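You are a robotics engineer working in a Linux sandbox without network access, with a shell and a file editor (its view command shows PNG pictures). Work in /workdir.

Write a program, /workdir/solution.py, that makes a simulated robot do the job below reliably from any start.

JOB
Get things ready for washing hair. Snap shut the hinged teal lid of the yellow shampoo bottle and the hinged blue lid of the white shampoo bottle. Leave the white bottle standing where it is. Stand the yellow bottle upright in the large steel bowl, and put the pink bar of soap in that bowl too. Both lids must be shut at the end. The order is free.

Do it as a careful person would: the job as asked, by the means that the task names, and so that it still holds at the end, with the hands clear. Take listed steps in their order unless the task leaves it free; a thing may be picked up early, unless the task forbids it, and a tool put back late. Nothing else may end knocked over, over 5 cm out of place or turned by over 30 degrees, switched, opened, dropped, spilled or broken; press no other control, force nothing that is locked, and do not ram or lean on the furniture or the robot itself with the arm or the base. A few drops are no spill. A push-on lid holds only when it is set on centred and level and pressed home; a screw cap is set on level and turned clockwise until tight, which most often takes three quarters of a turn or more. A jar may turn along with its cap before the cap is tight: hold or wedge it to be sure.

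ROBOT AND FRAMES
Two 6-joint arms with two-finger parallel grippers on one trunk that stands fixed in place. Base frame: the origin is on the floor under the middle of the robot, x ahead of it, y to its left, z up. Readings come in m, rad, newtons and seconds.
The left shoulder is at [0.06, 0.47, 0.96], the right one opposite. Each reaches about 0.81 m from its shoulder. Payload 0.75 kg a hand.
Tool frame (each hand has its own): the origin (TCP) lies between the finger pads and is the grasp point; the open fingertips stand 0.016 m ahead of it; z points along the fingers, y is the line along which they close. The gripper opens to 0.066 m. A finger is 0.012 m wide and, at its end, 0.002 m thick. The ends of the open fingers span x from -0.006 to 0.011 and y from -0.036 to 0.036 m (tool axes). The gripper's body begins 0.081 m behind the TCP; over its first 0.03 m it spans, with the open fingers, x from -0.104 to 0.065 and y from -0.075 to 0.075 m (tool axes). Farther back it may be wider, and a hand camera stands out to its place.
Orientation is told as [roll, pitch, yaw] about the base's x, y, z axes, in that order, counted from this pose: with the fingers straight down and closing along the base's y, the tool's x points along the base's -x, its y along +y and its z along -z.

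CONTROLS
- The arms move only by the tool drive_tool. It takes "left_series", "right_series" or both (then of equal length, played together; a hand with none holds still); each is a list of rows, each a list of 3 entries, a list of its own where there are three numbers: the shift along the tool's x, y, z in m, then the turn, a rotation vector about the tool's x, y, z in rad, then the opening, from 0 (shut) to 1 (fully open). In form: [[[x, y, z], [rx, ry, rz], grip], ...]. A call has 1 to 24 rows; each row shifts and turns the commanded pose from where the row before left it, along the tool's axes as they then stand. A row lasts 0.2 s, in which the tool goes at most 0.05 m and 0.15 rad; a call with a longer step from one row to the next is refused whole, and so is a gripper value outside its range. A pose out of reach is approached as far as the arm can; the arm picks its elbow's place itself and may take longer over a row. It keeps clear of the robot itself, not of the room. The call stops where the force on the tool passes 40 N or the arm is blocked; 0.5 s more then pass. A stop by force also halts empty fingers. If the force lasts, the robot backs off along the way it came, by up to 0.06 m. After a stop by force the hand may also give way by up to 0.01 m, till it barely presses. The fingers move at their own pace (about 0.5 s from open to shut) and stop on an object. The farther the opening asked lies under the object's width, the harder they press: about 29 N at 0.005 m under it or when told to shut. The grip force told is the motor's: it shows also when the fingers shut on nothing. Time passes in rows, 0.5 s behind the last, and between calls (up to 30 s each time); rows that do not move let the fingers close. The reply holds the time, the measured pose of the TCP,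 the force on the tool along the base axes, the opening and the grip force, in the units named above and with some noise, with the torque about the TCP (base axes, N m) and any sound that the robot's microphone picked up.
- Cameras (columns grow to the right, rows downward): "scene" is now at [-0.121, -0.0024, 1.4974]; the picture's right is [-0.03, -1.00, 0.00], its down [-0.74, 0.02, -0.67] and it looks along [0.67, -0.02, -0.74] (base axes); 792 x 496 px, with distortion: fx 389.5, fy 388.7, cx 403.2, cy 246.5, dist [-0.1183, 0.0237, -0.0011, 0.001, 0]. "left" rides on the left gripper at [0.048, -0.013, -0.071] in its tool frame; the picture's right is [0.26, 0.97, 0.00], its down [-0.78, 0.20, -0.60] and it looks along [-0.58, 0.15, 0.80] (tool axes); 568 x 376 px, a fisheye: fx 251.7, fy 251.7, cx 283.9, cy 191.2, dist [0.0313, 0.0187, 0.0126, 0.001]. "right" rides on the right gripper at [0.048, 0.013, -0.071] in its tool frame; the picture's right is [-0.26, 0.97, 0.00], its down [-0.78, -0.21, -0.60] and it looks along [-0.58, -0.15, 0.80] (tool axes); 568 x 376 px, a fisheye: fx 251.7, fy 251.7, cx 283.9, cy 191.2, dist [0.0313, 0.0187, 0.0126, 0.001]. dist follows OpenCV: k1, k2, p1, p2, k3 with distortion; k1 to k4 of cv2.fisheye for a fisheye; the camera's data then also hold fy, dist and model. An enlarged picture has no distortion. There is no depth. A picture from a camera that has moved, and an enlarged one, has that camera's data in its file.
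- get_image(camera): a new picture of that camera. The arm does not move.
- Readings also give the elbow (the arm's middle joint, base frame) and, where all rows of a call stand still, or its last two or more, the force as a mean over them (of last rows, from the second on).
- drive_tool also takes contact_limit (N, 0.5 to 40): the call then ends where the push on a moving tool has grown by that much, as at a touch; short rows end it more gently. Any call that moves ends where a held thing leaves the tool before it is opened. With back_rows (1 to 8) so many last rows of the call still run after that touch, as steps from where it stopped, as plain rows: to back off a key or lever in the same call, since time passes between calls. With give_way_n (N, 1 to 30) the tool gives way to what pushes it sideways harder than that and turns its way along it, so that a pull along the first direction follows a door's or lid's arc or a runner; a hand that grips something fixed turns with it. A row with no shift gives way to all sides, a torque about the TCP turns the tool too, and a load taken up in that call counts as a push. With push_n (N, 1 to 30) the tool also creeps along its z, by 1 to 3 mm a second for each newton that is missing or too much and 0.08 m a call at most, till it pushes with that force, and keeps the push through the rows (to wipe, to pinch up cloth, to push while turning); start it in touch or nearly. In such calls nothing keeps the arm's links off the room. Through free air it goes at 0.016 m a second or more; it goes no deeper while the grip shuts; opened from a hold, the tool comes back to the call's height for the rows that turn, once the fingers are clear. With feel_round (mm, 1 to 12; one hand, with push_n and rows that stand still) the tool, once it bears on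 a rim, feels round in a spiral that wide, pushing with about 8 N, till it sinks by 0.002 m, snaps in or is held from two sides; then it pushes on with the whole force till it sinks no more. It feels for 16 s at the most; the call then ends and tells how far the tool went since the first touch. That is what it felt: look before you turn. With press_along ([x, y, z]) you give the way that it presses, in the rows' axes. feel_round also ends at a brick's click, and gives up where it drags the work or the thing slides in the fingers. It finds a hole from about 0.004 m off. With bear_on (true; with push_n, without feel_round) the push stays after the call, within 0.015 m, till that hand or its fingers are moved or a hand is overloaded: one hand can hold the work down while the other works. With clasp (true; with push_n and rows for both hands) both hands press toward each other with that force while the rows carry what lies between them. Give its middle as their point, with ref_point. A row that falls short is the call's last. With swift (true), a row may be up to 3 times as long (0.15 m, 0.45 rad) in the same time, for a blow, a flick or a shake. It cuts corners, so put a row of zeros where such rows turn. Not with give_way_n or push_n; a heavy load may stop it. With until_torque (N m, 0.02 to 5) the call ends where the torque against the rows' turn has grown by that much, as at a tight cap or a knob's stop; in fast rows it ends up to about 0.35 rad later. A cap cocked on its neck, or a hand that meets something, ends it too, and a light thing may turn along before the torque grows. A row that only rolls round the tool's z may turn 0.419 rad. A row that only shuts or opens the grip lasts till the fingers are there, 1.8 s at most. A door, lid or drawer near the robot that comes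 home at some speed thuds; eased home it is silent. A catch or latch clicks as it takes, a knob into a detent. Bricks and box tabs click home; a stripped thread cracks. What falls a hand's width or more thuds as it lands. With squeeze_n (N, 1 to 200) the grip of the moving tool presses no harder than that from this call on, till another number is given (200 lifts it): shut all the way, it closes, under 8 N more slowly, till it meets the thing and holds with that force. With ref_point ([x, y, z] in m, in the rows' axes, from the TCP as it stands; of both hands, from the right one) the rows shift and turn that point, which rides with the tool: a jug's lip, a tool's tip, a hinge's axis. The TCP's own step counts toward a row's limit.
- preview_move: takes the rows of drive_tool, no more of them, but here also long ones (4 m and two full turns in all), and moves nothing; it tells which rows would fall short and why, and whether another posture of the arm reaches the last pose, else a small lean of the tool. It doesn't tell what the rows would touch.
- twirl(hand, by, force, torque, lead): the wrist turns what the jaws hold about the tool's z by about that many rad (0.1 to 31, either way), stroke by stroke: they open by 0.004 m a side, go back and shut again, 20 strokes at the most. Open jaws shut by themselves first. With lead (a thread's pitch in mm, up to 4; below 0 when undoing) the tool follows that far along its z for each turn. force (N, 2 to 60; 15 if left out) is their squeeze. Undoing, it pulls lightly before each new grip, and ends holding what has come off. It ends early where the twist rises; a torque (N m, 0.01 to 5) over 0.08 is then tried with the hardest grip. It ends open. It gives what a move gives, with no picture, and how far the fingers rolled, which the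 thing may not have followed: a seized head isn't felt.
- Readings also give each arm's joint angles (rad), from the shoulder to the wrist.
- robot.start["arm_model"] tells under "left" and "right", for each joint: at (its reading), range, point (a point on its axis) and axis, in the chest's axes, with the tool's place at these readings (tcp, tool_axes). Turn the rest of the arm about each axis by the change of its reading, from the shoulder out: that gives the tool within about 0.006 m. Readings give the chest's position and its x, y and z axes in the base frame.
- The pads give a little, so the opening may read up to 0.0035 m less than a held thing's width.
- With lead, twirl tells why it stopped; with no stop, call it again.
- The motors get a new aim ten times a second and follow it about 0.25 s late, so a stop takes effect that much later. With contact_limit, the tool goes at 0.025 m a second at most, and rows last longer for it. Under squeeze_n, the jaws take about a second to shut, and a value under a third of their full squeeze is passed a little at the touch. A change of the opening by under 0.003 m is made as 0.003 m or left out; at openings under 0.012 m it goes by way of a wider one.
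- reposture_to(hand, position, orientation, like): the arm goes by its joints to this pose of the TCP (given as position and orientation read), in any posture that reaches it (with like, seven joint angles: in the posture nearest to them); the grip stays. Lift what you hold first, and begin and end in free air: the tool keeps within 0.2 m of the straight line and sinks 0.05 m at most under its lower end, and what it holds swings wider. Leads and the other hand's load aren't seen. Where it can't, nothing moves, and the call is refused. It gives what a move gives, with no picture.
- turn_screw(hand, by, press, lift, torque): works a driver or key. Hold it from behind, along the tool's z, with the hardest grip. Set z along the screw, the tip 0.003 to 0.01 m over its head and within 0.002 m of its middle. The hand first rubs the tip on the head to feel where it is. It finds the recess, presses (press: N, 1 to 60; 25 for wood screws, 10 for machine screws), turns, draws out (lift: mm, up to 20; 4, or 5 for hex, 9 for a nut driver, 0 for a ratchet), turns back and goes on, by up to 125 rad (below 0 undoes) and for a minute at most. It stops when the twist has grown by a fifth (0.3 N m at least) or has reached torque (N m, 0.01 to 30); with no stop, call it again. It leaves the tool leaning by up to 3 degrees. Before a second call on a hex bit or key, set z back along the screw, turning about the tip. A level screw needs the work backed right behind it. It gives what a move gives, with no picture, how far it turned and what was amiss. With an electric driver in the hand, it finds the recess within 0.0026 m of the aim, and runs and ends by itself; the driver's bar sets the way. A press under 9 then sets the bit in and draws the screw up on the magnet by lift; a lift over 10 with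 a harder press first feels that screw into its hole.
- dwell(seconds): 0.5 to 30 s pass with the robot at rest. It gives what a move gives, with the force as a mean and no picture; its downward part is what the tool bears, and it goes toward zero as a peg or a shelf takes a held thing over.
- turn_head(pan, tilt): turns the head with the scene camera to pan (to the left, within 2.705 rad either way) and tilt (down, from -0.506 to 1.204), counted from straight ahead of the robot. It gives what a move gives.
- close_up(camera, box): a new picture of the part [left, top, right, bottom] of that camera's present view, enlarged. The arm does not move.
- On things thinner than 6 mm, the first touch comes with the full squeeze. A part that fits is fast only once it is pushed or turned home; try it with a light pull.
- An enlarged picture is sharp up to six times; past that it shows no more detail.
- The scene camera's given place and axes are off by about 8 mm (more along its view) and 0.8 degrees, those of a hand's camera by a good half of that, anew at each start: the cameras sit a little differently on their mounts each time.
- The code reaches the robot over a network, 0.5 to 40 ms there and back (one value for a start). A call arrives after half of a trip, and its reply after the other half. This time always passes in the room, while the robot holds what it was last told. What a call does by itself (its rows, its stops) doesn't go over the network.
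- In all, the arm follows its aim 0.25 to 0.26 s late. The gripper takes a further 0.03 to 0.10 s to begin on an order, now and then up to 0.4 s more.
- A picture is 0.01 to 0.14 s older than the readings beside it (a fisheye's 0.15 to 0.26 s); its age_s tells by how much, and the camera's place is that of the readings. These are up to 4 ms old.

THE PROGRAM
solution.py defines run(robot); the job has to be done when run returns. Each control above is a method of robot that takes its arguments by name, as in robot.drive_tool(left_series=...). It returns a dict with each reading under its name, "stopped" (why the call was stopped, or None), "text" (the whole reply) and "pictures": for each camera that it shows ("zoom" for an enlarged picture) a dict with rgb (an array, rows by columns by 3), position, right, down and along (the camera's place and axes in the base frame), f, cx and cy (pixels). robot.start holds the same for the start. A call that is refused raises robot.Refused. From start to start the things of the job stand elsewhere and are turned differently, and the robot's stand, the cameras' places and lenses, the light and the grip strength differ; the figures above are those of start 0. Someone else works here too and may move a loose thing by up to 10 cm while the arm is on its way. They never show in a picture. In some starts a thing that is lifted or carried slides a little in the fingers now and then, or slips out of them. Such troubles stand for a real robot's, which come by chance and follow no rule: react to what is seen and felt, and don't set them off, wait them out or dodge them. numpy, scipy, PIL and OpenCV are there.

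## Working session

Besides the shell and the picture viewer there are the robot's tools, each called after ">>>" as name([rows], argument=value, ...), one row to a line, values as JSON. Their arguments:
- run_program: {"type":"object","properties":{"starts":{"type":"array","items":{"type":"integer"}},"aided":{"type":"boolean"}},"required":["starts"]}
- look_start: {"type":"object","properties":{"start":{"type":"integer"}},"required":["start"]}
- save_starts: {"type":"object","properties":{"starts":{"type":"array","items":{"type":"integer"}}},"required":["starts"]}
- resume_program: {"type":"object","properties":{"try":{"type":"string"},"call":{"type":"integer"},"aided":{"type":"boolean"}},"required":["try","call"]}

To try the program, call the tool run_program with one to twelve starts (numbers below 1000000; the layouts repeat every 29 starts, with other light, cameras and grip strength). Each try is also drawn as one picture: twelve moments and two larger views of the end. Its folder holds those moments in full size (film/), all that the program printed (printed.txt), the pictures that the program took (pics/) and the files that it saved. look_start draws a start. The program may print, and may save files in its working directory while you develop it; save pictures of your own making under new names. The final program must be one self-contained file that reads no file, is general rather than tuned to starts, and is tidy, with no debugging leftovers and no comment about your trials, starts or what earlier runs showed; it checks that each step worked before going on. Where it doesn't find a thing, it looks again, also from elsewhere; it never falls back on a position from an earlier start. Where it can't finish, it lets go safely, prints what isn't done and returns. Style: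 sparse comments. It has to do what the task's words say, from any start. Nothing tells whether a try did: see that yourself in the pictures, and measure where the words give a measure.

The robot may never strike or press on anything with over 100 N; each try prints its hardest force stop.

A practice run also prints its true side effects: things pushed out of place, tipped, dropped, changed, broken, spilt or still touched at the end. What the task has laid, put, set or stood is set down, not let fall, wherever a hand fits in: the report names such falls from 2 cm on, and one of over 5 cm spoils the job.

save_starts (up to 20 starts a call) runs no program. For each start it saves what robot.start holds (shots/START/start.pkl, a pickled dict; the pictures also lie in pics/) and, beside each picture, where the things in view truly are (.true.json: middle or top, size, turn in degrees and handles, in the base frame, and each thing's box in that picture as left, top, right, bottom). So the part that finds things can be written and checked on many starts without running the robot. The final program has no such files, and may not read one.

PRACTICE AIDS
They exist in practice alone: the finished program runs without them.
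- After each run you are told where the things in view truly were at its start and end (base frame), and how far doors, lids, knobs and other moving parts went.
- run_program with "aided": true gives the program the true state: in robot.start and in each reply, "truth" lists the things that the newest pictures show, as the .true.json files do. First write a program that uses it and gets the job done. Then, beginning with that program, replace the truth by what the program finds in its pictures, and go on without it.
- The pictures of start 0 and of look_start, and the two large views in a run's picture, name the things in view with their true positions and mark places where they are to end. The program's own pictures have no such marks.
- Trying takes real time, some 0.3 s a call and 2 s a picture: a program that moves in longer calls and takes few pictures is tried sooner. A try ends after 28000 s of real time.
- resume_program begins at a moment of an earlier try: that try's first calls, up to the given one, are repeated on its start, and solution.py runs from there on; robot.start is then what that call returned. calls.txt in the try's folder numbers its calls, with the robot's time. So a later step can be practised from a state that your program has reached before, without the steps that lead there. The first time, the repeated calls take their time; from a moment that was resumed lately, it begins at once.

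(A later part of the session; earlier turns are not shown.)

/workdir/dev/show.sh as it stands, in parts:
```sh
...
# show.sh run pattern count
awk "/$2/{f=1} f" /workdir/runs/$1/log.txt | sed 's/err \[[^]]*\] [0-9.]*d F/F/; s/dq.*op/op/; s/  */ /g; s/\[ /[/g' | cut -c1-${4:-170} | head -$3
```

```bash
cd /workdir/dev; cat b_arm.py; cat e_eyes.py
```

```text
class Arm:
    """One arm: its kinematics, and moves that lead the joints through their friction."""

    def __init__(self, robot, side):
        self.robot, self.side = robot, side
        self.sign = 1 if side == "left" else -1
        model, chest = robot.start["arm_model"][side], np.array(robot.start["chest position"])
        self.used = [i for i, (low, high) in enumerate(model["range"]) if high > low]
        self.q0 = np.array(model["at"])[self.used]
        self.low, self.high = np.array(model["range"])[self.used].T
        self.points = np.array(model["point"])[self.used] + chest
        self.axes = unit(np.array(model["axis"])[self.used])
        self.tool0 = Pose(model["tcp"] + chest, Rotation.from_matrix(np.transpose(model["tool_axes"])).as_matrix())
        self.shoulder = self.points[1]
        self.body = hand_points(self.sign)
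        self.grip, self.heard = 1.0, ""
        self.holds, self.held, self.taken_at, self.sag = None, None, None, 0.0
        self.read(robot.start)
        self.command, self.lead = self.q, np.zeros(6)

    def read(self, reply):
        turned = Rotation.from_euler("xyz", reply[self.side + "_orientation"]).as_matrix()
        self.pose = Pose(np.array(reply[self.side + "_position"]), turned @ DOWN_POSE)
        self.opening = reply[self.side + "_opening"]
        self.force = np.array(reply[self.side + "_force"])
        self.heard += str(reply.get("heard") or "")
        self.q = self.solve(self.pose, np.array(reply[self.side + "_joint angles"])[self.used])[0]

    def chain(self, q):
        """The tool's pose, and each joint's axis and place."""
        R, t, axes, points = np.eye(3), np.zeros(3), [], []
        for axis, point, turn in zip(self.axes, self.points, q - self.q0):
            axes.append(R @ axis)
            points.append(R @ point + t)
            R = R @ rot(axis * turn)
            t = points[-1] - R @ point
        return compose(Pose(t, R), self.tool0), np.array(axes), np.array(points)

    def tool(self, q):
        return self.chain(q)[0]

    def solve(self, goal, q):
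        for _ in range(40):
            tool, axes, points = self.chain(q)
            error = np.r_[goal.p - tool.p, WRIST * rotvec(goal.R @ tool.R.T)]
            if norm(error) < 1e-4:
                break
            J = np.vstack([np.cross(axes, tool.p - points).T, WRIST * axes.T])
            step = np.linalg.solve(J.T @ J + 2e-5 * np.eye(6), J.T @ error)
            q = np.clip(q + step * min(1.0, 0.4 / np.abs(step).max()), self.low, self.high)
        return q, norm(error)

    def stretch(self, pose):
        return norm(backed(pose, WRIST).p - self.shoulder)

    def azimuth(self, point):
        return bearing(point - self.shoulder)

    def reachable(self, pose, reach=REACH):
        """The pose, drawn in level towards the shoulder if it lies too far out."""
        wrist = backed(pose, WRIST).p - self.shoulder
        excess = norm(wrist[:2]) - np.sqrt(max(0, (reach - 0.001) ** 2 - wrist[2] ** 2))
        return shifted(pose, -max(0, excess) * heading(bearing(wrist)))

    def posture(self, pose):
        """Joint angles for a pose, with the forearm rolled least; None if out of reach."""
        if not 0.2 < self.stretch(pose) < REACH + 0.008:
            return None
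        wrist = backed(pose, WRIST).p
        q = np.array([-self.sign * self.azimuth(wrist), 0, 1.2, 0, 0, 0])
        for _ in range(7):
            straight, axes, points = self.chain(q)
            J = np.cross(axes[:3], points[4] - points[:3]).T
            q[:3] += np.clip(np.linalg.solve(J, wrist - points[4]), -0.5, 0.5)
        a, b, c = Rotation.from_matrix(straight.R.T @ pose.R @ rot(1e-4 * Y)).as_euler("ZYZ")
        signs = np.sign(np.sum(axes[3:] * straight.R.T[[2, 1, 2]], 1))
        both = [np.r_[q[:3], wrap(signs * angles)] for angles in ((a, b, c), (a + np.pi, -b, c + np.pi))]
        both = [q for q in both if np.all((q > self.low + 0.1) & (q < self.high - 0.1))]
        return min(both, key=lambda q: q[3] ** 2 + 0.7 * q[5] ** 2, default=None)

    def straight(self, way, q, step=0.03, turn=0.11):
        """Joint angles along straight lines through the poses of way."""
        track, last = [], self.tool(q)
        for goal in way:
            swing = rotvec(goal.R @ last.R.T)
            count = int(max(norm(goal.p - last.p) / step, norm(swing) / turn)) + 1
            for part in np.arange(1, count + 1) / count:
                q, miss = self.solve(Pose(last.p + part * (goal.p - last.p), rot(part * swing) @ last.R), q)
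                if miss > 0.003:
                    raise Trouble(f"the {self.side} arm cannot reach there")
                track.append(q)
            last = goal
        return track

    def jointwise(self, postures, step):
        """Joint angles along straight lines in joint space."""
        track, last = [], self.q
        for q in postures:
            count = np.max(np.abs(q - last) / [step / 0.7, step / 0.7, step / 0.5, 0.14, 0.11, 0.14])
            track += list(np.linspace(last, q, int(np.ceil(count)) + 1)[1:])
            last = q
        return track or [last]

    def friction(self, q):
        """Each joint's sag and the half-width of its dead band."""
        tool, _, points = self.chain(q)
        levers = (np.array([points[2], points[4], tool.p]) - self.shoulder) @ heading(self.azimuth(points[4]))
        lever = levers @ [0.35, 0.4, 0.25]
        return (np.array([0, 40 * lever, 0, 0, 3, 0]) / 1000,
                np.array([3.5, 10.5 + 23 * lever, 8.5, 4.5, 5, 4.5]) / 1000)

    def send(self, commands, leeway=0.12):
        """Drive the commanded pose through these joint angles; the hand must stay within leeway of it."""
        rows, places, (p, R, _) = [], [], self.tool(self.command)
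        for goal in map(self.tool, commands):
            swing = rotvec(R.T @ goal.R)
            count = int(max(norm(goal.p - p) / 0.048, norm(swing) / 0.145)) + 1
            places += list(np.linspace(p, goal.p, count + 1)[1:])
            for _ in range(count):
                rows.append([(R.T @ (goal.p - p) / count).tolist(), (swing / count).tolist(), self.grip])
                R = R @ rot(swing / count)
            p = goal.p
        for first in range(0, len(rows), 24):
            reply = self.robot.drive_tool(**{self.side + "_series": rows[first:first + 24]})
            self.read(reply)
            stopped = reply["stopped"]
            if stopped or norm(self.pose.p - places[first:first + 24][-1]) > leeway:
                sag, band = self.friction(self.q)
                self.command, self.lead = self.q, np.clip(sag / band, -1, 1)
                kind = ForceStop if "force" in str(stopped) else Trouble
                raise kind(f"the {self.side} arm did not get there: {stopped or 'it fell short'}")
        self.command = commands[-1]

    def lead_along(self, track, touching):
        commands, last, lead = [], self.q, self.lead
        for i, q in enumerate(track):
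            ahead = track[min(i + 1, len(track) - 1)] - last
            lead = np.where(np.abs(ahead) > 0.002, np.sign(ahead), lead)
            sag, band = self.friction(q)
            if i == 0 and np.any(np.abs(lead - self.lead)[:3] > 0.5) and not touching:
                commands.append(self.q - sag + 0.9 * lead * band)
            commands.append(q - sag + lead * band)
            last = q
        self.lead = lead
        self.send(commands + commands[-1:], 0.06)
        if not touching:
            self.command = self.q - sag + lead * band

    def follow(self, track, touching=False):
        """Drive along a track. Friction alone can trip the force stop; so go on slowly while that gets ahead."""
        stops = []
        while True:
            try:
                return self.lead_along(track, touching)
            except ForceStop:
                if self.q[2] > 1.3 or any(norm(self.pose.p - stop) < 0.008 for stop in stops):
                    raise
                stops.append(self.pose.p)
                passed = np.argmin(norm(np.array(track) - self.q))
                track = self.jointwise(track[min(passed + 1, len(track) - 1):], 0.008)

    def move(self, *way, step=0.03, within=None, touching=False):
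        """Straight moves through the poses; with within, the last is corrected until it is that near."""
        self.follow(self.straight(way, self.q, step), touching)
        for _ in range(2):
            if within and norm(self.pose.p - way[-1].p) > within:
                self.follow(self.straight(way[-1:], self.q, step))

    def nudge(self, by, turn=0 * UP):
        """Shift and turn the commanded pose, whatever the hand bears on."""
        p, R, _ = self.tool(self.command)
        self.send([self.solve(Pose(p + by, rot(turn) @ R), self.command)[0]])

    def settle(self, depth):
        """Sink in small steps until the hand bears on something; tells whether it does."""
        floor, stalls = self.pose.p[2] - depth, 0
        while stalls < 2 and self.pose.p[2] > floor:
            before = self.pose.p[2]
            with suppress(ForceStop):
                self.nudge(-0.0035 * UP)
            stalls = stalls + 1 if before - self.pose.p[2] < 0.0012 else 0
        return stalls == 2

    def set_grip(self, grip):
        self.grip = grip
        self.send([self.command] * 3)


def turned_round(pose):
    return pose._replace(R=pose.R @ rot(np.pi * UP))


def hunches(name, view, pixel):
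    """Groups of poses that a patch of a thing's colour may stand for, each group with its slack."""
    least = view.fisheye * np.array([0, 0, 0.02, 0.1, 0.1, 0, 0])
    if name == "soap":
        p = view.at_height(pixel, TABLE + 0.022)[0] - 0.005 * UP
        guesses = [Pose(p, rot(yaw * UP)) for yaw in np.arange(4) * np.pi / 4]
        yield guesses, np.maximum(least, [0.03, 0.03, 0.004, 0.1, 0.1, 1, 0.01])
        return
    p = view.at_height(pixel, TABLE + BOTTLE_HEIGHT + 0.006)[0] - 0.005 * UP
    guesses = [Pose(p, rot(yaw * UP), lid) for yaw in np.arange(8) * np.pi / 4 for lid in (0.1, 1.8)]
    yield guesses, np.maximum(least, [0.03, 0.03, 0.004, 0.03, 0.015, 1, 0.5])
    bodies = view.blobs("yellow")[:3]
    if name != "yellow bottle" or not bodies:
        return
    # It may lie on the table or lean on the bowl.
    for cap_height, body_heights, spread in ((0.022, [0.022], 0.003), (0.16, [0.05, 0.11], 0.02)):
        cap, guesses = view.at_height(pixel, TABLE + cap_height)[0], []
        for (body, _), height in product(bodies, body_heights):
            axis = unit(cap - view.at_height(body, TABLE + height)[0])
            R = rot(np.arccos(axis[2]) * unit(np.cross(UP, axis))) @ rot(bearing(axis) * UP)
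            guesses += [Pose(cap, R @ rot(turn * UP), lid) for turn in (0, np.pi) for lid in (0.1, 1.8)]
        yield guesses, np.maximum(least, [0.03, 0.03, spread, 10 * spread, 10 * spread, 0.3, 0.5])


class Eyes:
    """Finds the things, and keeps their last known poses."""

    def __init__(self, robot, arms):
        self.robot = robot
        self.arms = {arm.side: arm for arm in arms}
        self.things = {}
        self.scene_shift, self.trust = np.zeros(3), 1.0
        self.touched, self.swung, self.snapped = {}, set(), set()
        self.mounts = {side: (np.zeros(3), 0.5) for side in self.arms}
        for side, picture in robot.start["pictures"].items():
            if side in self.arms:
                self.check_mount(self.arms[side], picture)

    def check_mount(self, arm, picture):
        """Learn from the open fingertips where the hand's camera really sits."""
        if arm.opening > OPENING - 0.001:
            shift, score = View(picture).align(put(FINGER_WIRE, arm.pose), 0.014, signed=True)
            if score > self.mounts[arm.side][1]:
                self.mounts[arm.side] = (-arm.pose.R.T @ shift, score)

    def view(self, camera, box=None):
        reply = self.robot.get_image(camera=camera) if box is None else self.robot.close_up(camera=camera, box=box)
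        picture = reply["pictures"][camera if box is None else "zoom"]
        if camera == "scene":
            return View(picture, self.scene_shift, self.things.get("bowl"))
        arm = self.arms[camera]
        if box is None and self.mounts[camera][1] < 0.8:
            self.check_mount(arm, picture)
        return View(picture, arm.pose.R @ self.mounts[camera][0])

    def zoom(self, camera, view, points, margin):
        pixels, margin = view.project(points), margin * view.scale(points.mean(0))
        box = np.r_[np.maximum(pixels.min(0) - margin, 0), np.minimum(pixels.max(0) + margin, view.size - 1)]
        if np.any(box[2:] - box[:2] < 12):
            return view
        return self.view(camera, box.astype(int).tolist())

    def in_bowl(self, name):
        if name not in self.things or "bowl" not in self.things:
            return False
        return bool(norm((self.things[name].p - self.things["bowl"].p)[:2]) < 0.075)

    def lid_open(self, name):
        return name in LIDDED and (name not in self.snapped or name in self.things and self.things[name].lid > 0.3)

    def lid_guesses(self, name, pose, slack):
        if slack[6] < 0.1:
            return [pose]
        guesses = [pose._replace(lid=lid) for lid in (0.1, 0.9, 1.8)]
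        if pose.lid < 0.1 and name not in self.swung:
            # A lid that looked shut has not shown on which side its hinge is.
            guesses.append(turned_round(guesses[-1]))
        return guesses

    def rim_places(self, view):
        """Places where the bowl's rim may be, the likeliest first."""
        if "bowl" in self.things:
            yield self.things["bowl"].p
        sheets = [np.array(list(product(np.arange(0.2, 0.85, 0.006), np.arange(-0.5, 0.5, 0.006), [RIM + dz])))
                  for dz in (-0.012, 0, 0.012)]
        places = np.vstack(sheets)
        scores = np.concatenate([view.edge_scores(ring(0.126), sheet, 1.5, False) for sheet in sheets])
        for _ in range(3):
            best = places[scores.argmax()]
            yield best
            scores[norm(places - best) < 0.04] = -1

    def find_bowl(self, camera, view):
        """Locate the rim; as its height is known, that also corrects the scene camera."""
        for middle in self.rim_places(view):
            shift, score = view.align(RIM_WIRE + middle, 0.012)
            if score < 0.4:
                continue
            close = self.zoom(camera, view, RIM_WIRE[:, 0] + middle + shift, 0.015)
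            finer, score = close.align(RIM_WIRE + middle + shift, 0.008)
            middle = middle + shift + finer
            correction = (RIM - middle[2]) * UP
            if score > 0.42 and norm(correction) < 0.04:
                if camera == "scene":
                    self.scene_shift = self.scene_shift + correction
                    view.position += correction
                return Pose(middle + correction, np.eye(3))
        return None

    def find(self, name, camera, view):
        """Search a view for a thing on the table or in the bowl."""
        known, blobs, fits = self.things.get(name), view.blobs(COLOURS_OF[name][0])[:4], [(None, 0.55)]
        if name == "soap" and self.in_bowl(name):
            # The rim and the bottle may leave no more than a glimpse of it.
            inside = [(pixel, area) for pixel, area in blobs
                      if norm((view.at_height(pixel, TABLE + 0.022)[0] - self.things["bowl"].p)[:2]) < 0.11]
            if inside:
                blobs, fits = inside, [(known, 0.8)]
        for pixel, area in blobs:
            for guesses, slack in hunches(name, view, pixel):
                p = guesses[0].p
                if area < (0.016 * view.scale(p)) ** 2 or not (0.15 < p[0] < 0.85 and abs(p[1]) < 0.7):
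                    continue
                earlier = []
                if known and norm(known.p - p) < 0.06:
                    earlier = self.lid_guesses(name, shifted(known, (p - known.p) * UP), slack)
                outline = np.vstack([part for colour in COLOURS_OF[name] for part in parts(colour, guesses[0])])
                close = self.zoom(camera, view, outline, 0.045)
                for some in filter(None, (earlier, earlier + guesses)):
                    pose, quality = fit(close, name, some, slack)
                    if quality > 0.85:
                        return pose
                    fits.append((pose, quality))
            pose = max(fits, key=lambda found: found[1])[0]
            if pose:
                return pose
        return None

    def survey(self, names, camera="scene"):
        """Look for things with a camera; returns those that were not found."""
        view, found = self.view(camera), []
        for name in names:
            pose = self.find_bowl(camera, view) if name == "bowl" else self.find(name, camera, view)
            if pose and name == "bowl" and self.in_bowl("soap"):
                self.things["soap"] = shifted(self.things["soap"], pose.p - self.things["bowl"].p)
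            if pose and name in self.swung and name in self.things and pose.lid < 0.7:
                pose = turned_round(pose) if pose.R[:, 0] @ self.things[name].R[:, 0] < -0.7 else pose
            if pose:
                self.things[name] = pose
                found.append(name)
        if camera == "scene":
            self.reconcile(found)
        return [name for name in names if name not in found]

    def reconcile(self, found):
        """Correct the scene camera by the places where a hand has just touched things."""
        for name in self.touched.keys() & found:
            error = (self.touched[name].p - self.things[name].p) * [1, 1, 0]
            if norm(error) < 0.05 * self.trust:
                self.scene_shift = self.scene_shift + self.trust * error
                self.things.update({other: shifted(self.things[other], self.trust * error) for other in found})
                self.trust = 0.5
        self.touched.clear()

    def measure(self, arm, name, expected, slack=None):
        """The pose of a thing near a hand, by that hand's camera."""
        slack = slack or (0.015, 0.015, 0.015, 0.08, 0.08, 0.15, 0.4 if self.lid_open(name) else 0.01)
        pose, quality = fit(self.view(arm.side), name, self.lid_guesses(name, expected, slack), np.array(slack))
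        if quality < (0.45 if name in LIDDED else 0.6):
            raise Trouble(f"the {arm.side} hand does not see the {name}")
        if name in LIDDED and not self.lid_open(name) and lean(expected) < FALLEN:
            # From close by, a shut bottle's outline does not tell its heading.
            return pose._replace(R=pose.R @ rot((bearing(expected.R[:, 0]) - bearing(pose.R[:, 0])) * UP))
        return pose

    def sight(self, arm, name):
        """Measure a thing anew. A standing bottle seems to lean as far as the hand is askew; allow for that."""
        last = self.things[name]
        if name not in LIDDED or lean(last) > FALLEN:
            return self.measure(arm, name, last)
        pose = self.measure(arm, name, level(last))
        return shifted(pose, 0.8 * np.cross(np.cross(pose.R[:, 2], UP), pose.p - arm.pose.p))

    def measure_load(self, arm, sag, turn=0.05):
        """Measure the bottle over the bowl with the scene camera, so that both share its errors."""
        view, expected = self.view("scene"), shifted(compose(arm.pose, arm.held), -sag * UP)
        close = self.zoom("scene", view, surface(arm.holds, expected), 0.04)
        slack = np.array([0.006, 0.006, 0.004, turn, turn, 0.1, 0.01])
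        pose, quality = fit(close, arm.holds, [expected], slack, ["yellow"])
        arm.held = compose(inverse(arm.pose), pose if quality > 0.6 else expected)

    def check_bowl(self):
        expected = self.things["bowl"]
        if self.survey(["bowl"]) or norm(self.things["bowl"].p - expected.p) > 0.02:
            raise Trouble("the bowl is not where it was")

    def look(self, arm, name, tolerance):
        """Renew the pose of a thing that a hand is approaching, until two looks agree."""
        first = self.things[name]
        for _ in range(3):
            last = self.things[name]
            pose = self.things[name] = self.sight(arm, name)
            if norm((pose.p - first.p)[:2]) > tolerance:
                break
            if norm((pose.p - last.p)[:2]) < 0.005:
                return pose
        raise Trouble(f"the {name} is not where it was")
```

```bash
cd /workdir/dev; for s in 261 290 218 225 229 241; do echo "=== $s"; grep -n "PLACED\|TROUBLE\|^> take_soap\|^< plan_soap\| grip 0.0" ../runs/048_start$s/log.txt | sed 's/  */ /g; s/\[ /[/g' | cut -c1-200; done
```

```text
=== 261
85:< plan_soap 2.8s (Pose(p=([-0.016, 0.002, 0.01 ]), R=([[-0.924, 0. , 0.383], [-0.105, 0.961, -0.255], [-0.368, -0.276, -0.888]]), lid=0.0), 0)
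95: #77 grip 0.0 0.0265 33.0 s[0.48, 0.233, 0.879] y-166 t61
97:< grasp TROUBLE the left hand missed the soap
107:> take_soap
109:< plan_soap 4.5s (Pose(p=([-0.003, 0. , 0.007]), R=([[0.866, -0. , -0.5 ], [-0. , -1. , 0. ], [-0.5 , 0. , -0.866]]), lid=0.0), 0)
115:< take_soap TROUBLE the left hand does not see the soap
126:> take_soap
128:< plan_soap 3.2s (Pose(p=([-0.003, 0.001, 0.008]), R=([[0.866, -0. , -0.5 ], [-0.07 , -0.99 , -0.121], [-0.495, 0.139, -0.858]]), lid=0.0), 0)
136: #108 grip 0.0 0.0542 32.6 s[0.491, 0.151, 0.865] y-136 t1
175: #139 grip 0.0 0.0384 33.2 y[0.6, 0.249, 0.873] y48 t89 ylid 0.1
211: #173 grip 0.0 0.0421 32.0 y[0.522, 0.347, 0.947] y51 t0
=== 290
84:< plan_soap 2.4s (Pose(p=([0.003, 0.001, 0.007]), R=([[-1. , 0. , 0. ], [0. , 0.99 , -0.139], [0. , -0.139, -0.99 ]]), lid=0.0), 0)
93: #76 grip 0.0 0.0545 26.4 s[0.48, 0.229, 0.865] y-165 t0
98:PLACED [0.5434, 0.181, 0.865] 
113:> take_soap
115:< plan_soap 2.2s (Pose(p=([0.022, 0.002, 0.009]), R=([[-1. , 0. , 0. ], [0. , 0.961, -0.276], [0. , -0.276, -0.961]]), lid=0.0), 0)
123: #105 grip 0.0 0.026 24.4 s[0.546, 0.186, 0.878] y-164 t63
125:< grasp TROUBLE the left hand missed the soap
126:< take_soap TROUBLE the left hand missed the soap
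152: #132 grip 0.0 0.0386 27.4 y[0.596, 0.336, 0.873] y93 t89
155:< right_bottle TROUBLE the left arm did not get there: stopped in row 3 (left hand): the force on the tool passed its limit at 40 N (the readings are from after the stop); the commanded pose is no
159:< take_stock TROUBLE the left arm did not get there: stopped in row 4 (left hand): the force on the tool passed its limit at 40 N (the readings are from after the stop); the commanded pose is now 
172:< stand_bottle TROUBLE the left arm cannot reach there
179:< stand_bottle TROUBLE there is no safe way to stand the yellow bottle in the bowl
185:< stand_bottle TROUBLE there is no safe way to stand the yellow bottle in the bowl
191:< stand_bottle TROUBLE there is no safe way to stand the yellow bottle in the bowl
197:< stand_bottle TROUBLE there is no safe way to stand the yellow bottle in the bowl
223:> take_soap
225:< plan_soap 3.2s (Pose(p=([0.003, 0. , 0.007]), R=([[-0.866, 0. , 0.5 ], [0. , 1. , 0. ], [-0.5 , 0. , -0.866]]), lid=0.0), 0)
234: #200 grip 0.0 0.0532 27.2 s[0.544, 0.204, 0.865] y180 t11 y[0.516, 0.325, 0.949] y99 t10
267: #226 grip 0.0 0.0414 26.9 y[0.497, 0.321, 0.948] y99 t1 ylid 0.0
=== 218
77:< plan_soap 4.2s (Pose(p=([-0.003, 0.002, 0.009]), R=([[0.991, -0. , -0.131], [-0.036, -0.961, -0.273], [-0.125, 0.276, -0.953]]), lid=0.0), 0)
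84: #66 grip 0.0 0.0536 32.6 s[0.435, 0.205, 0.865] y-119 t0
89:PLACED [0.4808, 0.1647, 0.865] 
96:> take_soap
98:< plan_soap 4.5s (Pose(p=([-0.003, 0.002, 0.009]), R=([[0.966, -0. , -0.259], [-0.071, -0.961, -0.266], [-0.249, 0.276, -0.929]]), lid=0.0), 0)
105: #83 grip 0.0 0.0266 33.2 s[0.484, 0.163, 0.878] y-122 t63
107:< grasp TROUBLE the left hand missed the soap
108:< take_soap TROUBLE the left hand missed the soap
116:> take_soap
118:< plan_soap 5.0s (Pose(p=([-0.003, 0.002, 0.009]), R=([[0.966, -0. , -0.259], [-0.071, -0.961, -0.266], [-0.249, 0.276, -0.929]]), lid=0.0), 0)
126: #100 grip 0.0 0.027 32.3 s[0.466, 0.175, 0.879] y-132 t65
128:< grasp TROUBLE the left hand missed the soap
129:< take_soap TROUBLE the left hand missed the soap
137:> take_soap
139:< plan_soap 5.7s (Pose(p=([-0.003, 0.001, 0.008]), R=([[0.966, -0. , -0.259], [-0.036, -0.99 , -0.134], [-0.256, 0.139, -0.957]]), lid=0.0), 0)
146: #116 grip 0.0 0.0532 32.4 s[0.449, 0.194, 0.865] y-138 t12
177: #142 grip 0.0 0.0399 33.2 y[0.578, 0.194, 0.948] y133 t5
=== 225
88:< plan_soap 1.6s (Pose(p=([0.016, 0.002, 0.009]), R=([[1. , -0. , -0. ], [-0. , -0.961, -0.276], [0. , 0.276, -0.961]]), lid=0.0), 0)
97: #80 grip 0.0 0.0522 32.3 s[0.49, 0.145, 0.865] y-113 t0
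102:PLACED [0.5415, 0.1141, 0.865] 
109:> take_soap
111:< plan_soap 2.0s (Pose(p=([0.016, 0.002, 0.009]), R=([[0.991, -0. , -0.131], [-0.036, -0.961, -0.273], [-0.125, 0.276, -0.953]]), lid=0.0), 0)
121: #100 grip 0.0 0.0263 32.6 s[0.535, 0.103, 0.879] y-120 t65
123:< grasp TROUBLE the left hand missed the soap
124:< take_soap TROUBLE the left hand missed the soap
132:> take_soap
134:< plan_soap 1.7s (Pose(p=([0.016, 0.002, 0.009]), R=([[1. , -0. , -0. ], [-0. , -0.961, -0.276], [0. , 0.276, -0.961]]), lid=0.0), 0)
142: #117 grip 0.0 0.0263 30.5 s[0.525, 0.1, 0.879] y-133 t66
144:< grasp TROUBLE the left hand missed the soap
145:< take_soap TROUBLE the left hand missed the soap
153:> take_soap
155:< plan_soap 2.0s (Pose(p=([-0.017, 0. , 0.006]), R=([[-0.707, 0. , 0.707], [0. , 1. , 0. ], [-0.707, 0. , -0.707]]), lid=0.0), 0)
163: #134 grip 0.0 0.0525 31.3 s[0.519, 0.101, 0.865] y-160 t11
181: #149 grip 0.0 0.0514 32.5 s[0.527, 0.011, 1.143] y149 t101
188:< lay_soap TROUBLE the right arm did not get there: it fell short
189:< deliver_soap TROUBLE the right arm did not get there: it fell short
190:< take_soap TROUBLE the right arm did not get there: it fell short
221: #180 grip 0.0 0.0392 33.0 y[0.569, 0.259, 0.948] y135 t1
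=== 229
84:< plan_soap 2.2s (Pose(p=([-0.003, -0.001, 0.008]), R=([[0.966, -0. , -0.259], [0.036, -0.99 , 0.134], [-0.256, -0.139, -0.957]]), lid=0.0), 0)
93:> take_soap
95:< plan_soap 2.8s (Pose(p=([0.016, 0.001, 0.008]), R=([[0.866, -0. , -0.5 ], [-0.07 , -0.99 , -0.121], [-0.495, 0.139, -0.858]]), lid=0.0), 0)
102: #86 grip 0.0 0.0525 32.4 s[0.468, 0.229, 0.865] y154 t0
134: #112 grip 0.0 0.0416 32.9 y[0.49, 0.331, 0.947] y121 t0
=== 241
81:< plan_soap 2.3s (Pose(p=([0.003, 0.002, 0.01 ]), R=([[-0.866, 0. , 0.5 ], [-0.138, 0.961, -0.239], [-0.481, -0.276, -0.832]]), lid=0.0), 0)
88: #70 grip 0.0 0.0534 26.7 s[0.48, 0.178, 0.865] y-175 t0
93:PLACED [0.518, 0.1386, 0.865] 
100:> take_soap
102:< plan_soap 2.5s (Pose(p=([-0.017, 0.001, 0.008]), R=([[-0.793, 0. , 0.609], [-0.085, 0.99 , -0.11 ], [-0.603, -0.139, -0.786]]), lid=0.0), 0)
110: #87 grip 0.0 0.0537 27.1 s[0.525, 0.14, 0.865] y-175 t0
143: #113 grip 0.0 0.0411 26.5 y[0.629, 0.319, 0.948] y128 t1
```

```bash
cd /workdir/dev; cat d_shapes.py; cat dbg.py
```

```text
def slab(*rings):
    """Corners of a convex body from its rings: height, half length, half width, squareness."""
    circle = heading(np.linspace(0, 2 * np.pi, 32, endpoint=False))[:, :2]
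    return np.vstack([np.c_[np.sign(circle) * np.abs(circle) ** (2 / n) * [a, b], np.full(32, z)]
                      for z, a, b, n in rings])


def block(low, high, spacing=0.015):
    return np.array(list(product(*[np.linspace(a, b, int((b - a) / spacing) + 2) for a, b in zip(low, high)])))


def skin(corners):
    """Points all over a slab, some 8 mm apart."""
    rings = corners.reshape(-1, 32, 3)
    rings = np.concatenate([[rings[0] * [0, 0, 1]], rings, [rings[-1] * [0, 0, 1]]])
    return np.vstack([np.linspace(a, b, int(norm(b - a).max() / 0.008) + 2).reshape(-1, 3)
                      for a, b in zip(rings, rings[1:])])


def ring(radius, z=0.0, count=72):
    angle = np.linspace(0, 2 * np.pi, count, endpoint=False)
    return radius * heading(angle[:, None] + [0, 0.01]) + z * UP


# A bottle's frame lies in the top of its cap; its x points from the hinge to the lid's tab.
HINGE = np.array([-0.021, 0, 0.001])
CAP = slab((-0.015, 0.0202, 0.0202, 2), (0, 0.0202, 0.0202, 2))
LID = slab((-0.0016, 0.0202, 0.0202, 2), (0.0083, 0.0202, 0.0202, 2))
TAB = block((0.015, -0.0068, 0.0007), (0.0241, 0.0068, 0.0034))
SHOULDER = (-0.0403, 0.0196, 0.031, 2.4)
BODY = slab((-0.194, 0.016, 0.029, 2.8), (-0.1886, 0.0216, 0.0375, 2.8), (-0.0556, 0.0216, 0.0375, 2.8),
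            (-0.0477, 0.0201, 0.0361, 2.8), SHOULDER)
NECK = slab(SHOULDER, (-0.016, 0.016, 0.016, 2))
SOAP = slab(*[(0.003 * np.sign(a) + 0.012 * np.sin(a), 0.031 + 0.012 * np.cos(a), 0.015 + 0.012 * np.cos(a), 3.6)
              for a in np.radians([-90, -65, -35, -1, 1, 35, 65, 90])])
# The bowl's frame lies in the middle of its rim.
RIM_WIRE = np.vstack([ring(0.1297), ring(0.1225, -0.0035)])
BOWL = np.vstack([ring(0.1228 * np.cos(a), -0.0117 - 0.1228 * np.sin(a), 120)[:, 0]
                  for a in np.linspace(-0.07, 1.1, 24)] + [ring(0.13, 0, 120)[:, 0]])
# The outline of an open finger as its hand's camera sees it.
FINGER_EDGE = np.array([[0.0134, 0.0495, -0.012], [0.0088, 0.0336, 0.0164],
                        [-0.0008, 0.0331, 0.0152], [-0.0179, 0.0379, -0.03]])
FINGER_WIRE = np.array([(a + (b - a) * (part + np.array([[0], [0.01 * side]]))) * [1, side, 1]
                        for side in (-1, 1) for a, b in zip(FINGER_EDGE, FINGER_EDGE[1:])
                        for part in np.linspace(0.1, 0.9, 10)])
PAD = np.array([0.003, 0.0, 0.0])
GRIP_WIDTH = {"soap": 0.053, "yellow bottle": 0.04}
COLOURS_OF = {"white bottle": ("blue",), "yellow bottle": ("teal", "yellow"), "soap": ("pink",)}


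def parts(colour, pose):
    """The convex parts of that colour, in the base frame."""
    if colour in ("pink", "yellow"):
        return [put(part, pose) for part in ([SOAP] if colour == "pink" else [BODY, NECK])]
    swing = Pose(HINGE, rot(-pose.lid * Y))
    return [put(part, pose) for part in (CAP, put(LID - HINGE, swing), put(TAB - HINGE, swing))]


def surface(name, pose):
    if name == "bowl":
        return put(BOWL, pose)
    if name == "soap":
        return put(skin(SOAP), pose)
    lid = put(np.vstack([skin(LID), TAB]) - HINGE, Pose(HINGE, rot(-pose.lid * Y)))
    return put(np.vstack([skin(BODY), skin(NECK), skin(CAP), lid]), pose)


def hand_points(sign):
    """Fingers, slide, cameras and wrist of a hand, in its tool frame."""
    fingers = [(0.003 + x * (0.005 + 0.021 * s), side * (0.033 + y * (0.002 + 0.024 * min(s, 0.8))), 0.016 - 0.071 * s)
               for s in np.linspace(0, 1, 8) for x in (-1, 0, 1) for y in (0, 1) for side in (-1, 1)]
    camera = [(x, y - 0.013 * sign, z) for y in (-0.01, 0, 0.01) for x, z in
              ((0.045, -0.078), (0.058, -0.066), (0.068, -0.078), (0.056, -0.091))]
    return np.vstack([fingers, camera, block((-0.028, -0.075, -0.111), (0.03, 0.075, -0.081)),
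                      block((-0.112, -0.024, -0.15), (-0.05, 0.024, -0.1)),
                      block((-0.035, -0.04, -0.24), (0.035, 0.04, -0.12), 0.02)])


def rise_needed(points, bowl, margin=0.0):
    """How far points must be raised to keep that margin over the bowl."""
    radius = norm((points - bowl.p)[..., :2]) + margin
    inside = np.maximum(BOWL_FLOOR, RIM - 0.0117 - np.sqrt(np.maximum(0.1228 ** 2 - radius ** 2, 0)))
    ground = np.select([radius < 0.1228, radius < 0.14 + 2 * margin], [inside, RIM], TABLE)
    return np.max(ground + bowl.p[2] - RIM + margin - points[..., 2], axis=-1)


def outside(points, corners):
    """Signed distance of plane points from the convex hull of corners."""
    hull = corners[cv2.convexHull(corners.astype(np.float32), returnPoints=False)[:, 0]]
    side = np.roll(hull, -1, 0) - hull
    normal = side[:, ::-1] * [1, -1] / (norm(side)[:, None] + 1e-12)
    return (points @ normal.T - np.sum(hull * normal, 1)).max(1)


def fit(view, name, guesses, slack, colours=None):
    """The pose whose outline matches the view best, and the share of edge points that agree with it.

    slack tells how far a guess may be off: three shifts, three turns and the lid's angle.
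    """
    def flat(vectors, frame):
        local = vectors @ frame
        return local[:, :2] / np.maximum(local[:, 2:], 0.005)

    sightings = []
    for colour in colours or COLOURS_OF[name]:
        corners = np.vstack([part for guess in guesses for part in parts(colour, guess)])
        middle = (corners.min(0) + corners.max(0)) / 2
        along, depth = unit(middle - view.position), norm(middle - view.position)
        across = unit(np.cross(view.axes[1], along))
        frame = np.c_[across, np.cross(along, across), along]
        rays = view.outline(colour, middle, 0.6 * norm(corners - middle).max() + slack[0])
        edge = flat(rays[rays @ along > 0.3], frame)
        if len(edge) >= 20 and colour in ("pink", "yellow"):
            edge = edge[depth * outside(edge, edge) > -0.002]
        if len(edge) >= 20 and colour == "yellow" and view.fisheye:
            # From close by, an edge that faces the foot is that of the label.
            cap, below = flat(put([0 * UP, -0.06 * UP], guesses[0]) - view.position, frame)
            edge = edge[depth * outside(edge + 0.01 / depth * unit(below - cap), edge) < 0.005]
        if len(edge) >= 20:
            sightings.append((colour, frame, depth, edge))
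    if not sightings:
        return None, 0.0

    def gaps(pose):
        return np.concatenate([depth * np.min([outside(edge, flat(part - view.position, frame))
                                               for part in parts(colour, pose)], 0)
                               for colour, frame, depth, edge in sightings])

    def moved(guess, x):
        x = x * slack
        return Pose(guess.p + x[:3], rot(x[3:6]) @ guess.R, abs(guess.lid + x[6]))

    def residuals(x, guess, width):
        gap = gaps(moved(guess, x)) / width
        return np.r_[np.sign(gap) * np.sqrt(np.log1p(gap ** 2) * 40 * len(sightings) / len(gap)), x]

    def refined(guess, x, width):
        result = least_squares(residuals, x, args=(guess, width), max_nfev=10, ftol=1e-3)
        if view.fisheye:
            return result.cost, guess, result.x
        # With no finger in front of it, a lid must lie where the picture shows its colour.
        middle = parts(COLOURS_OF[name][0], moved(guess, result.x))[0 if name == "soap" else 1]
        middle = 0.6 * middle + 0.4 * middle.mean(0)
        return result.cost - 25 * view.sample(mask, view.project(middle)[None]).mean(), guess, result.x

    mask = view.mask(COLOURS_OF[name][0])
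    tries = [(0, guess, np.zeros(7)) for guess in guesses]
    for width, keep in ((0.008, 5), (0.0025, 3), (0.0008, 1)):
        tries = sorted((refined(guess, x, width) for _, guess, x in tries), key=lambda tried: tried[0])[:keep]
    pose = moved(*tries[0][1:])
    return pose, np.mean(np.abs(gaps(pose)) < 0.0016)


import sys, pickle, time, traceback
np.set_printoptions(precision=3, suppress=True, linewidth=220)
TRUTH = {}
NAMES = {'soap': 'bar of soap', 'yellow bottle': 'junior shampoo bottle', 'white bottle': 'shampoo bottle', 'bowl': 'steel mixing bowl'}
LOG = open('log.txt', 'w', buffering=1) if __name__ != '__main__' else sys.stdout
def log(*a): print(*a, file=LOG)
def note(rep):
    t = rep.get('truth')
    if isinstance(t, dict): t = t.get('things', t)
    if t is not None:
        TRUTH.clear(); TRUTH.update({x['name']: x for x in t})
    return rep
def tstate():
    out = []
    for k, n in NAMES.items():
        t = TRUTH.get(n); l = TRUTH.get(n + ' flip lid')
        if t: out.append((k, f"{k[0]}{t['centre']} y{t['yaw']:.0f} t{t['tilt']}"))
        if l: out.append((k + 'l', f"{k[0]}lid {l['now']}"))
    new = [v for k, v in out if SHOWN.get(k) != v]; SHOWN.update(out)
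    return ' '.join(new)
SHOWN = {}
class Spy:
    def __init__(self, robot): self.r = robot; self.start = note(robot.start); self.Refused = robot.Refused; self.last = robot.start; self.n = 0
    def __getattr__(self, k):
        f = getattr(self.r, k)
        def g(*a, **kw):
            rep = note(f(*a, **kw)); self.n += 1
            if 'left_force' in rep: self.last = rep
            if rep.get('stopped') or rep.get('heard'): log(f'  !! call {self.n}', rep.get('stopped'), rep.get('heard'), self.last['left_force'], self.last['right_force'])
            if k == 'drive_tool' and ('short' in rep['text'] or 'reach' in rep['text']): log('  ?? call', self.n, ' '.join(l for l in rep['text'].split(chr(10)) if 'short' in l or 'reach' in l)[:500], np.round(rep['left_joint angles'], 2), np.round(rep['right_joint angles'], 2))
            return rep
        return g
_follow = Arm.follow
def follow(self, track, *a, **k):
    _follow(self, track, *a, **k); g = self.tool(track[-1]); r = self.robot.last
    log(f"  #{self.robot.n} {self.side[0]} t={r['t']} to", g.p, 'err', np.round((self.pose.p - g.p) * 1e3, 1), f"{np.degrees(norm(rotvec(self.pose.R @ g.R.T))):.1f}d F", np.round(r[self.side + '_force']), 'q', np.round(self.q[2:], 2), 'dq %.2f' % np.abs(self.q - track[-1]).max(), 'op', self.opening, tstate())
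    tau(self)
def tau(self):
    r = self.robot.last; tool, axes, points = self.chain(self.q)
    J = np.vstack([np.cross(axes, tool.p - points).T, axes.T]); t = J.T @ np.r_[r[self.side + '_force'], r[self.side + '_torque']]
    print(self.robot.n, self.sign, int(bool(self.holds)), *self.q.round(4), *self.lead.round(2), *t.round(3), *r[self.side + '_force'], file=TAU)
TAU = open('tau.txt', 'w', buffering=1)
Arm.follow = follow
_set_grip = Arm.set_grip
def set_grip(self, g):
    _set_grip(self, g); log(f'  #{self.robot.n} grip', g, self.opening, self.robot.last[self.side + '_grip_force'], tstate())
Arm.set_grip = set_grip
_nudge = Arm.nudge
def nudge(self, *a):
    _nudge(self, *a); log(f'  #{self.robot.n} nudge', self.pose.p * 1e3, np.round(self.robot.last[self.side + '_force']), 'tilt %.1f' % np.degrees(np.arccos(-self.pose.R[2, 2])), tstate())
Arm.nudge = nudge
def true_pose(name):
    t = TRUTH.get(NAMES[name]); l = TRUTH.get(NAMES[name] + ' flip lid')
    if l:
        ax = unit(l['axis']); u = unit(np.cross(UP, ax)); return np.array(l['pivot']) + .021 * u - .001 * UP, bearing(u), l['now']
    if t and name == 'soap': return np.array(t['centre']), np.radians(t['yaw']), 0
    if t and name != 'bowl': return np.array(t['centre']) + .098 * UP, np.radians(t['yaw'] - 90), None
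_fit = fit; COUNT = [0]
def fit(view, name, guesses, slack, *a):
    t0 = time.time(); pose, q = _fit(view, name, guesses, slack, *a); COUNT[0] += 1; tp = true_pose(name)
    if view.fisheye and name != 'soap':
        st = sys._getframe(); callers = []
        while st: callers.append(st.f_code.co_name); st = st.f_back
        t = TRUTH.get(NAMES[name]) or {}
        d = {k: v for k, v in vars(view).items() if k not in ('hsv', 'bowl')}; d['rgb'] = d['rgb'].astype(np.float16)
        pickle.dump(dict(view=d, name=name, guesses=[tuple(g) for g in guesses], slack=slack, truth=tp, tilt=t.get('tilt'), callers=[c for c in callers if c != 'g'][1:4]), open(f'fit{COUNT[0]:02d}.pkl', 'wb'))
    if pose is None: log(f'  fit{COUNT[0]} {name}: nothing')
    else: log(f'  fit{COUNT[0]} {name} q={q:.2f} p', pose.p, f'yaw {np.degrees(bearing(pose.R[:, 0])):.0f} up', np.round(np.degrees(pose.R[:2, 2]), 1), f'lid {np.degrees(pose.lid):.0f} moved', np.round((pose.p - guesses[0].p) * 1e3, 1), *(('| err', np.round((pose.p - tp[0]) * 1e3, 1), f'{np.degrees(wrap(bearing(pose.R[:, 0]) - tp[1], np.pi)):.1f}d lid', tp[2]) if tp else ()), f'{time.time() - t0:.1f}s')
    ims = []
    for view in [view]:
        im = (np.clip(view.rgb, 0, 1) ** .7 * 255).astype(np.uint8)[:, :, ::-1].copy(); P = pose or guesses[0]
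        for c in COLOURS_OF[name]:
            for part in parts(c, P): cv2.polylines(im, [cv2.convexHull((np.clip(view.project(part), -3e3, 3e3) * 16).astype(np.int32))], True, (0, 0, 255), 1, cv2.LINE_AA, 4)
            pts = np.vstack(parts(c, P)); r = view.outline(c, pts.mean(0), .6 * norm(pts - pts.mean(0)).max() + slack[0])
            for u in view.project(view.position + r): cv2.circle(im, tuple(np.round(u).astype(int)), 1, (0, 255, 0), -1)
        ims.append(cv2.resize(im, (568, 376)))
    cv2.imwrite(f'fit{COUNT[0]:02d}.jpg', np.vstack(ims))
    return pose, q
def traced(cls, *names):
    for n in names:
        def wrap_(f, n=n):
            def g(self, *a, **k):
                t0 = time.time(); log(f'> {n}', *[x for x in a if isinstance(x, (str, int, float))])
                try: r = f(self, *a, **k)
                except Trouble as e: log(f'< {n} TROUBLE {e}'); raise
                if n.startswith(('plan', 'find_bowl')): log(f'< {n} {time.time() - t0:.1f}s', ' '.join(str(r).replace('array', '').replace('np.float64', '').split())[:260])
                return r
            return g
        setattr(cls, n, wrap_(getattr(cls, n)))
traced(Job, *[n for n, f in vars(Job).items() if callable(f) and not isinstance(f, staticmethod) and n not in ('__init__', 'room', 'nearer_arm', 'park', 'close_in', 'in_bowl', 'undone', 'other', 'plan_lay', 'plan_takeover', 'check_hold', 'plan_stand', 'stand_way', 'lay_way', 'lifted', 'withdraw', 'steps_left', 'work', 'search', 'raise_load', 'righting_way')])
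_align = View.align; SCORE = [0]
def align(self, *a, **k):
    r = _align(self, *a, **k); SCORE[0] = r[1]; return r
View.align = align
_survey = Eyes.survey
def survey(self, names, *a):
    r = _survey(self, names, *a); b = TRUTH.get(NAMES['bowl'])
    log('  survey: missing', r, 'score %.2f' % SCORE[0], 'shift', self.scene_shift, *(('bowl err', np.round((self.things['bowl'].p - b['centre'])[:2] * 1e3)) if b and 'bowl' in self.things else ()), tstate()); return r
Eyes.survey = survey
DROP = "@DROP@"
_stand = Job.stand_bottle; DONE = []
def stand_bottle(self, arm):
    if DROP == 'table' and not DONE:
        DONE.append(1); rng = np.random.default_rng(int(abs(self.robot.start['left_force'][0]) * 1e3 + abs(arm.q[0]) * 1e5))
        b = compose(arm.pose, arm.held); t = Pose(b.p - .1 * UP, rot(rng.choice([-1, 1]) * .3 * b.R[:, 1]) @ b.R)
        arm.move(arm.reachable(compose(t, inverse(arm.held))), step=.015); arm.set_grip(1.0); arm.holds = None; self.robot.dwell(seconds=2); log('DROPPED', tstate()); raise Trouble('dropped on purpose')
    _stand(self, arm)
Job.stand_bottle = stand_bottle
_find = Eyes.find
def find(self, name, camera, view):
    if DROP == 'blind' and camera == 'scene' and name != 'white bottle' and name not in self.things and name not in DONE: return None
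    r = _find(self, name, camera, view)
    if r: DONE.append(name) if DROP == 'blind' else None
    return r
Eyes.find = find
_way = Job.lay_way; _sway = Job.plan_stand
if DROP == 'fail':
    def check_bowl(self): raise Trouble('injected')
    Eyes.check_bowl = check_bowl; TRIES = 2
_run = run
def run(robot):
    try: _run(Spy(robot))
    except Exception as e: log(traceback.format_exc()); print('CRASH', repr(e))
```

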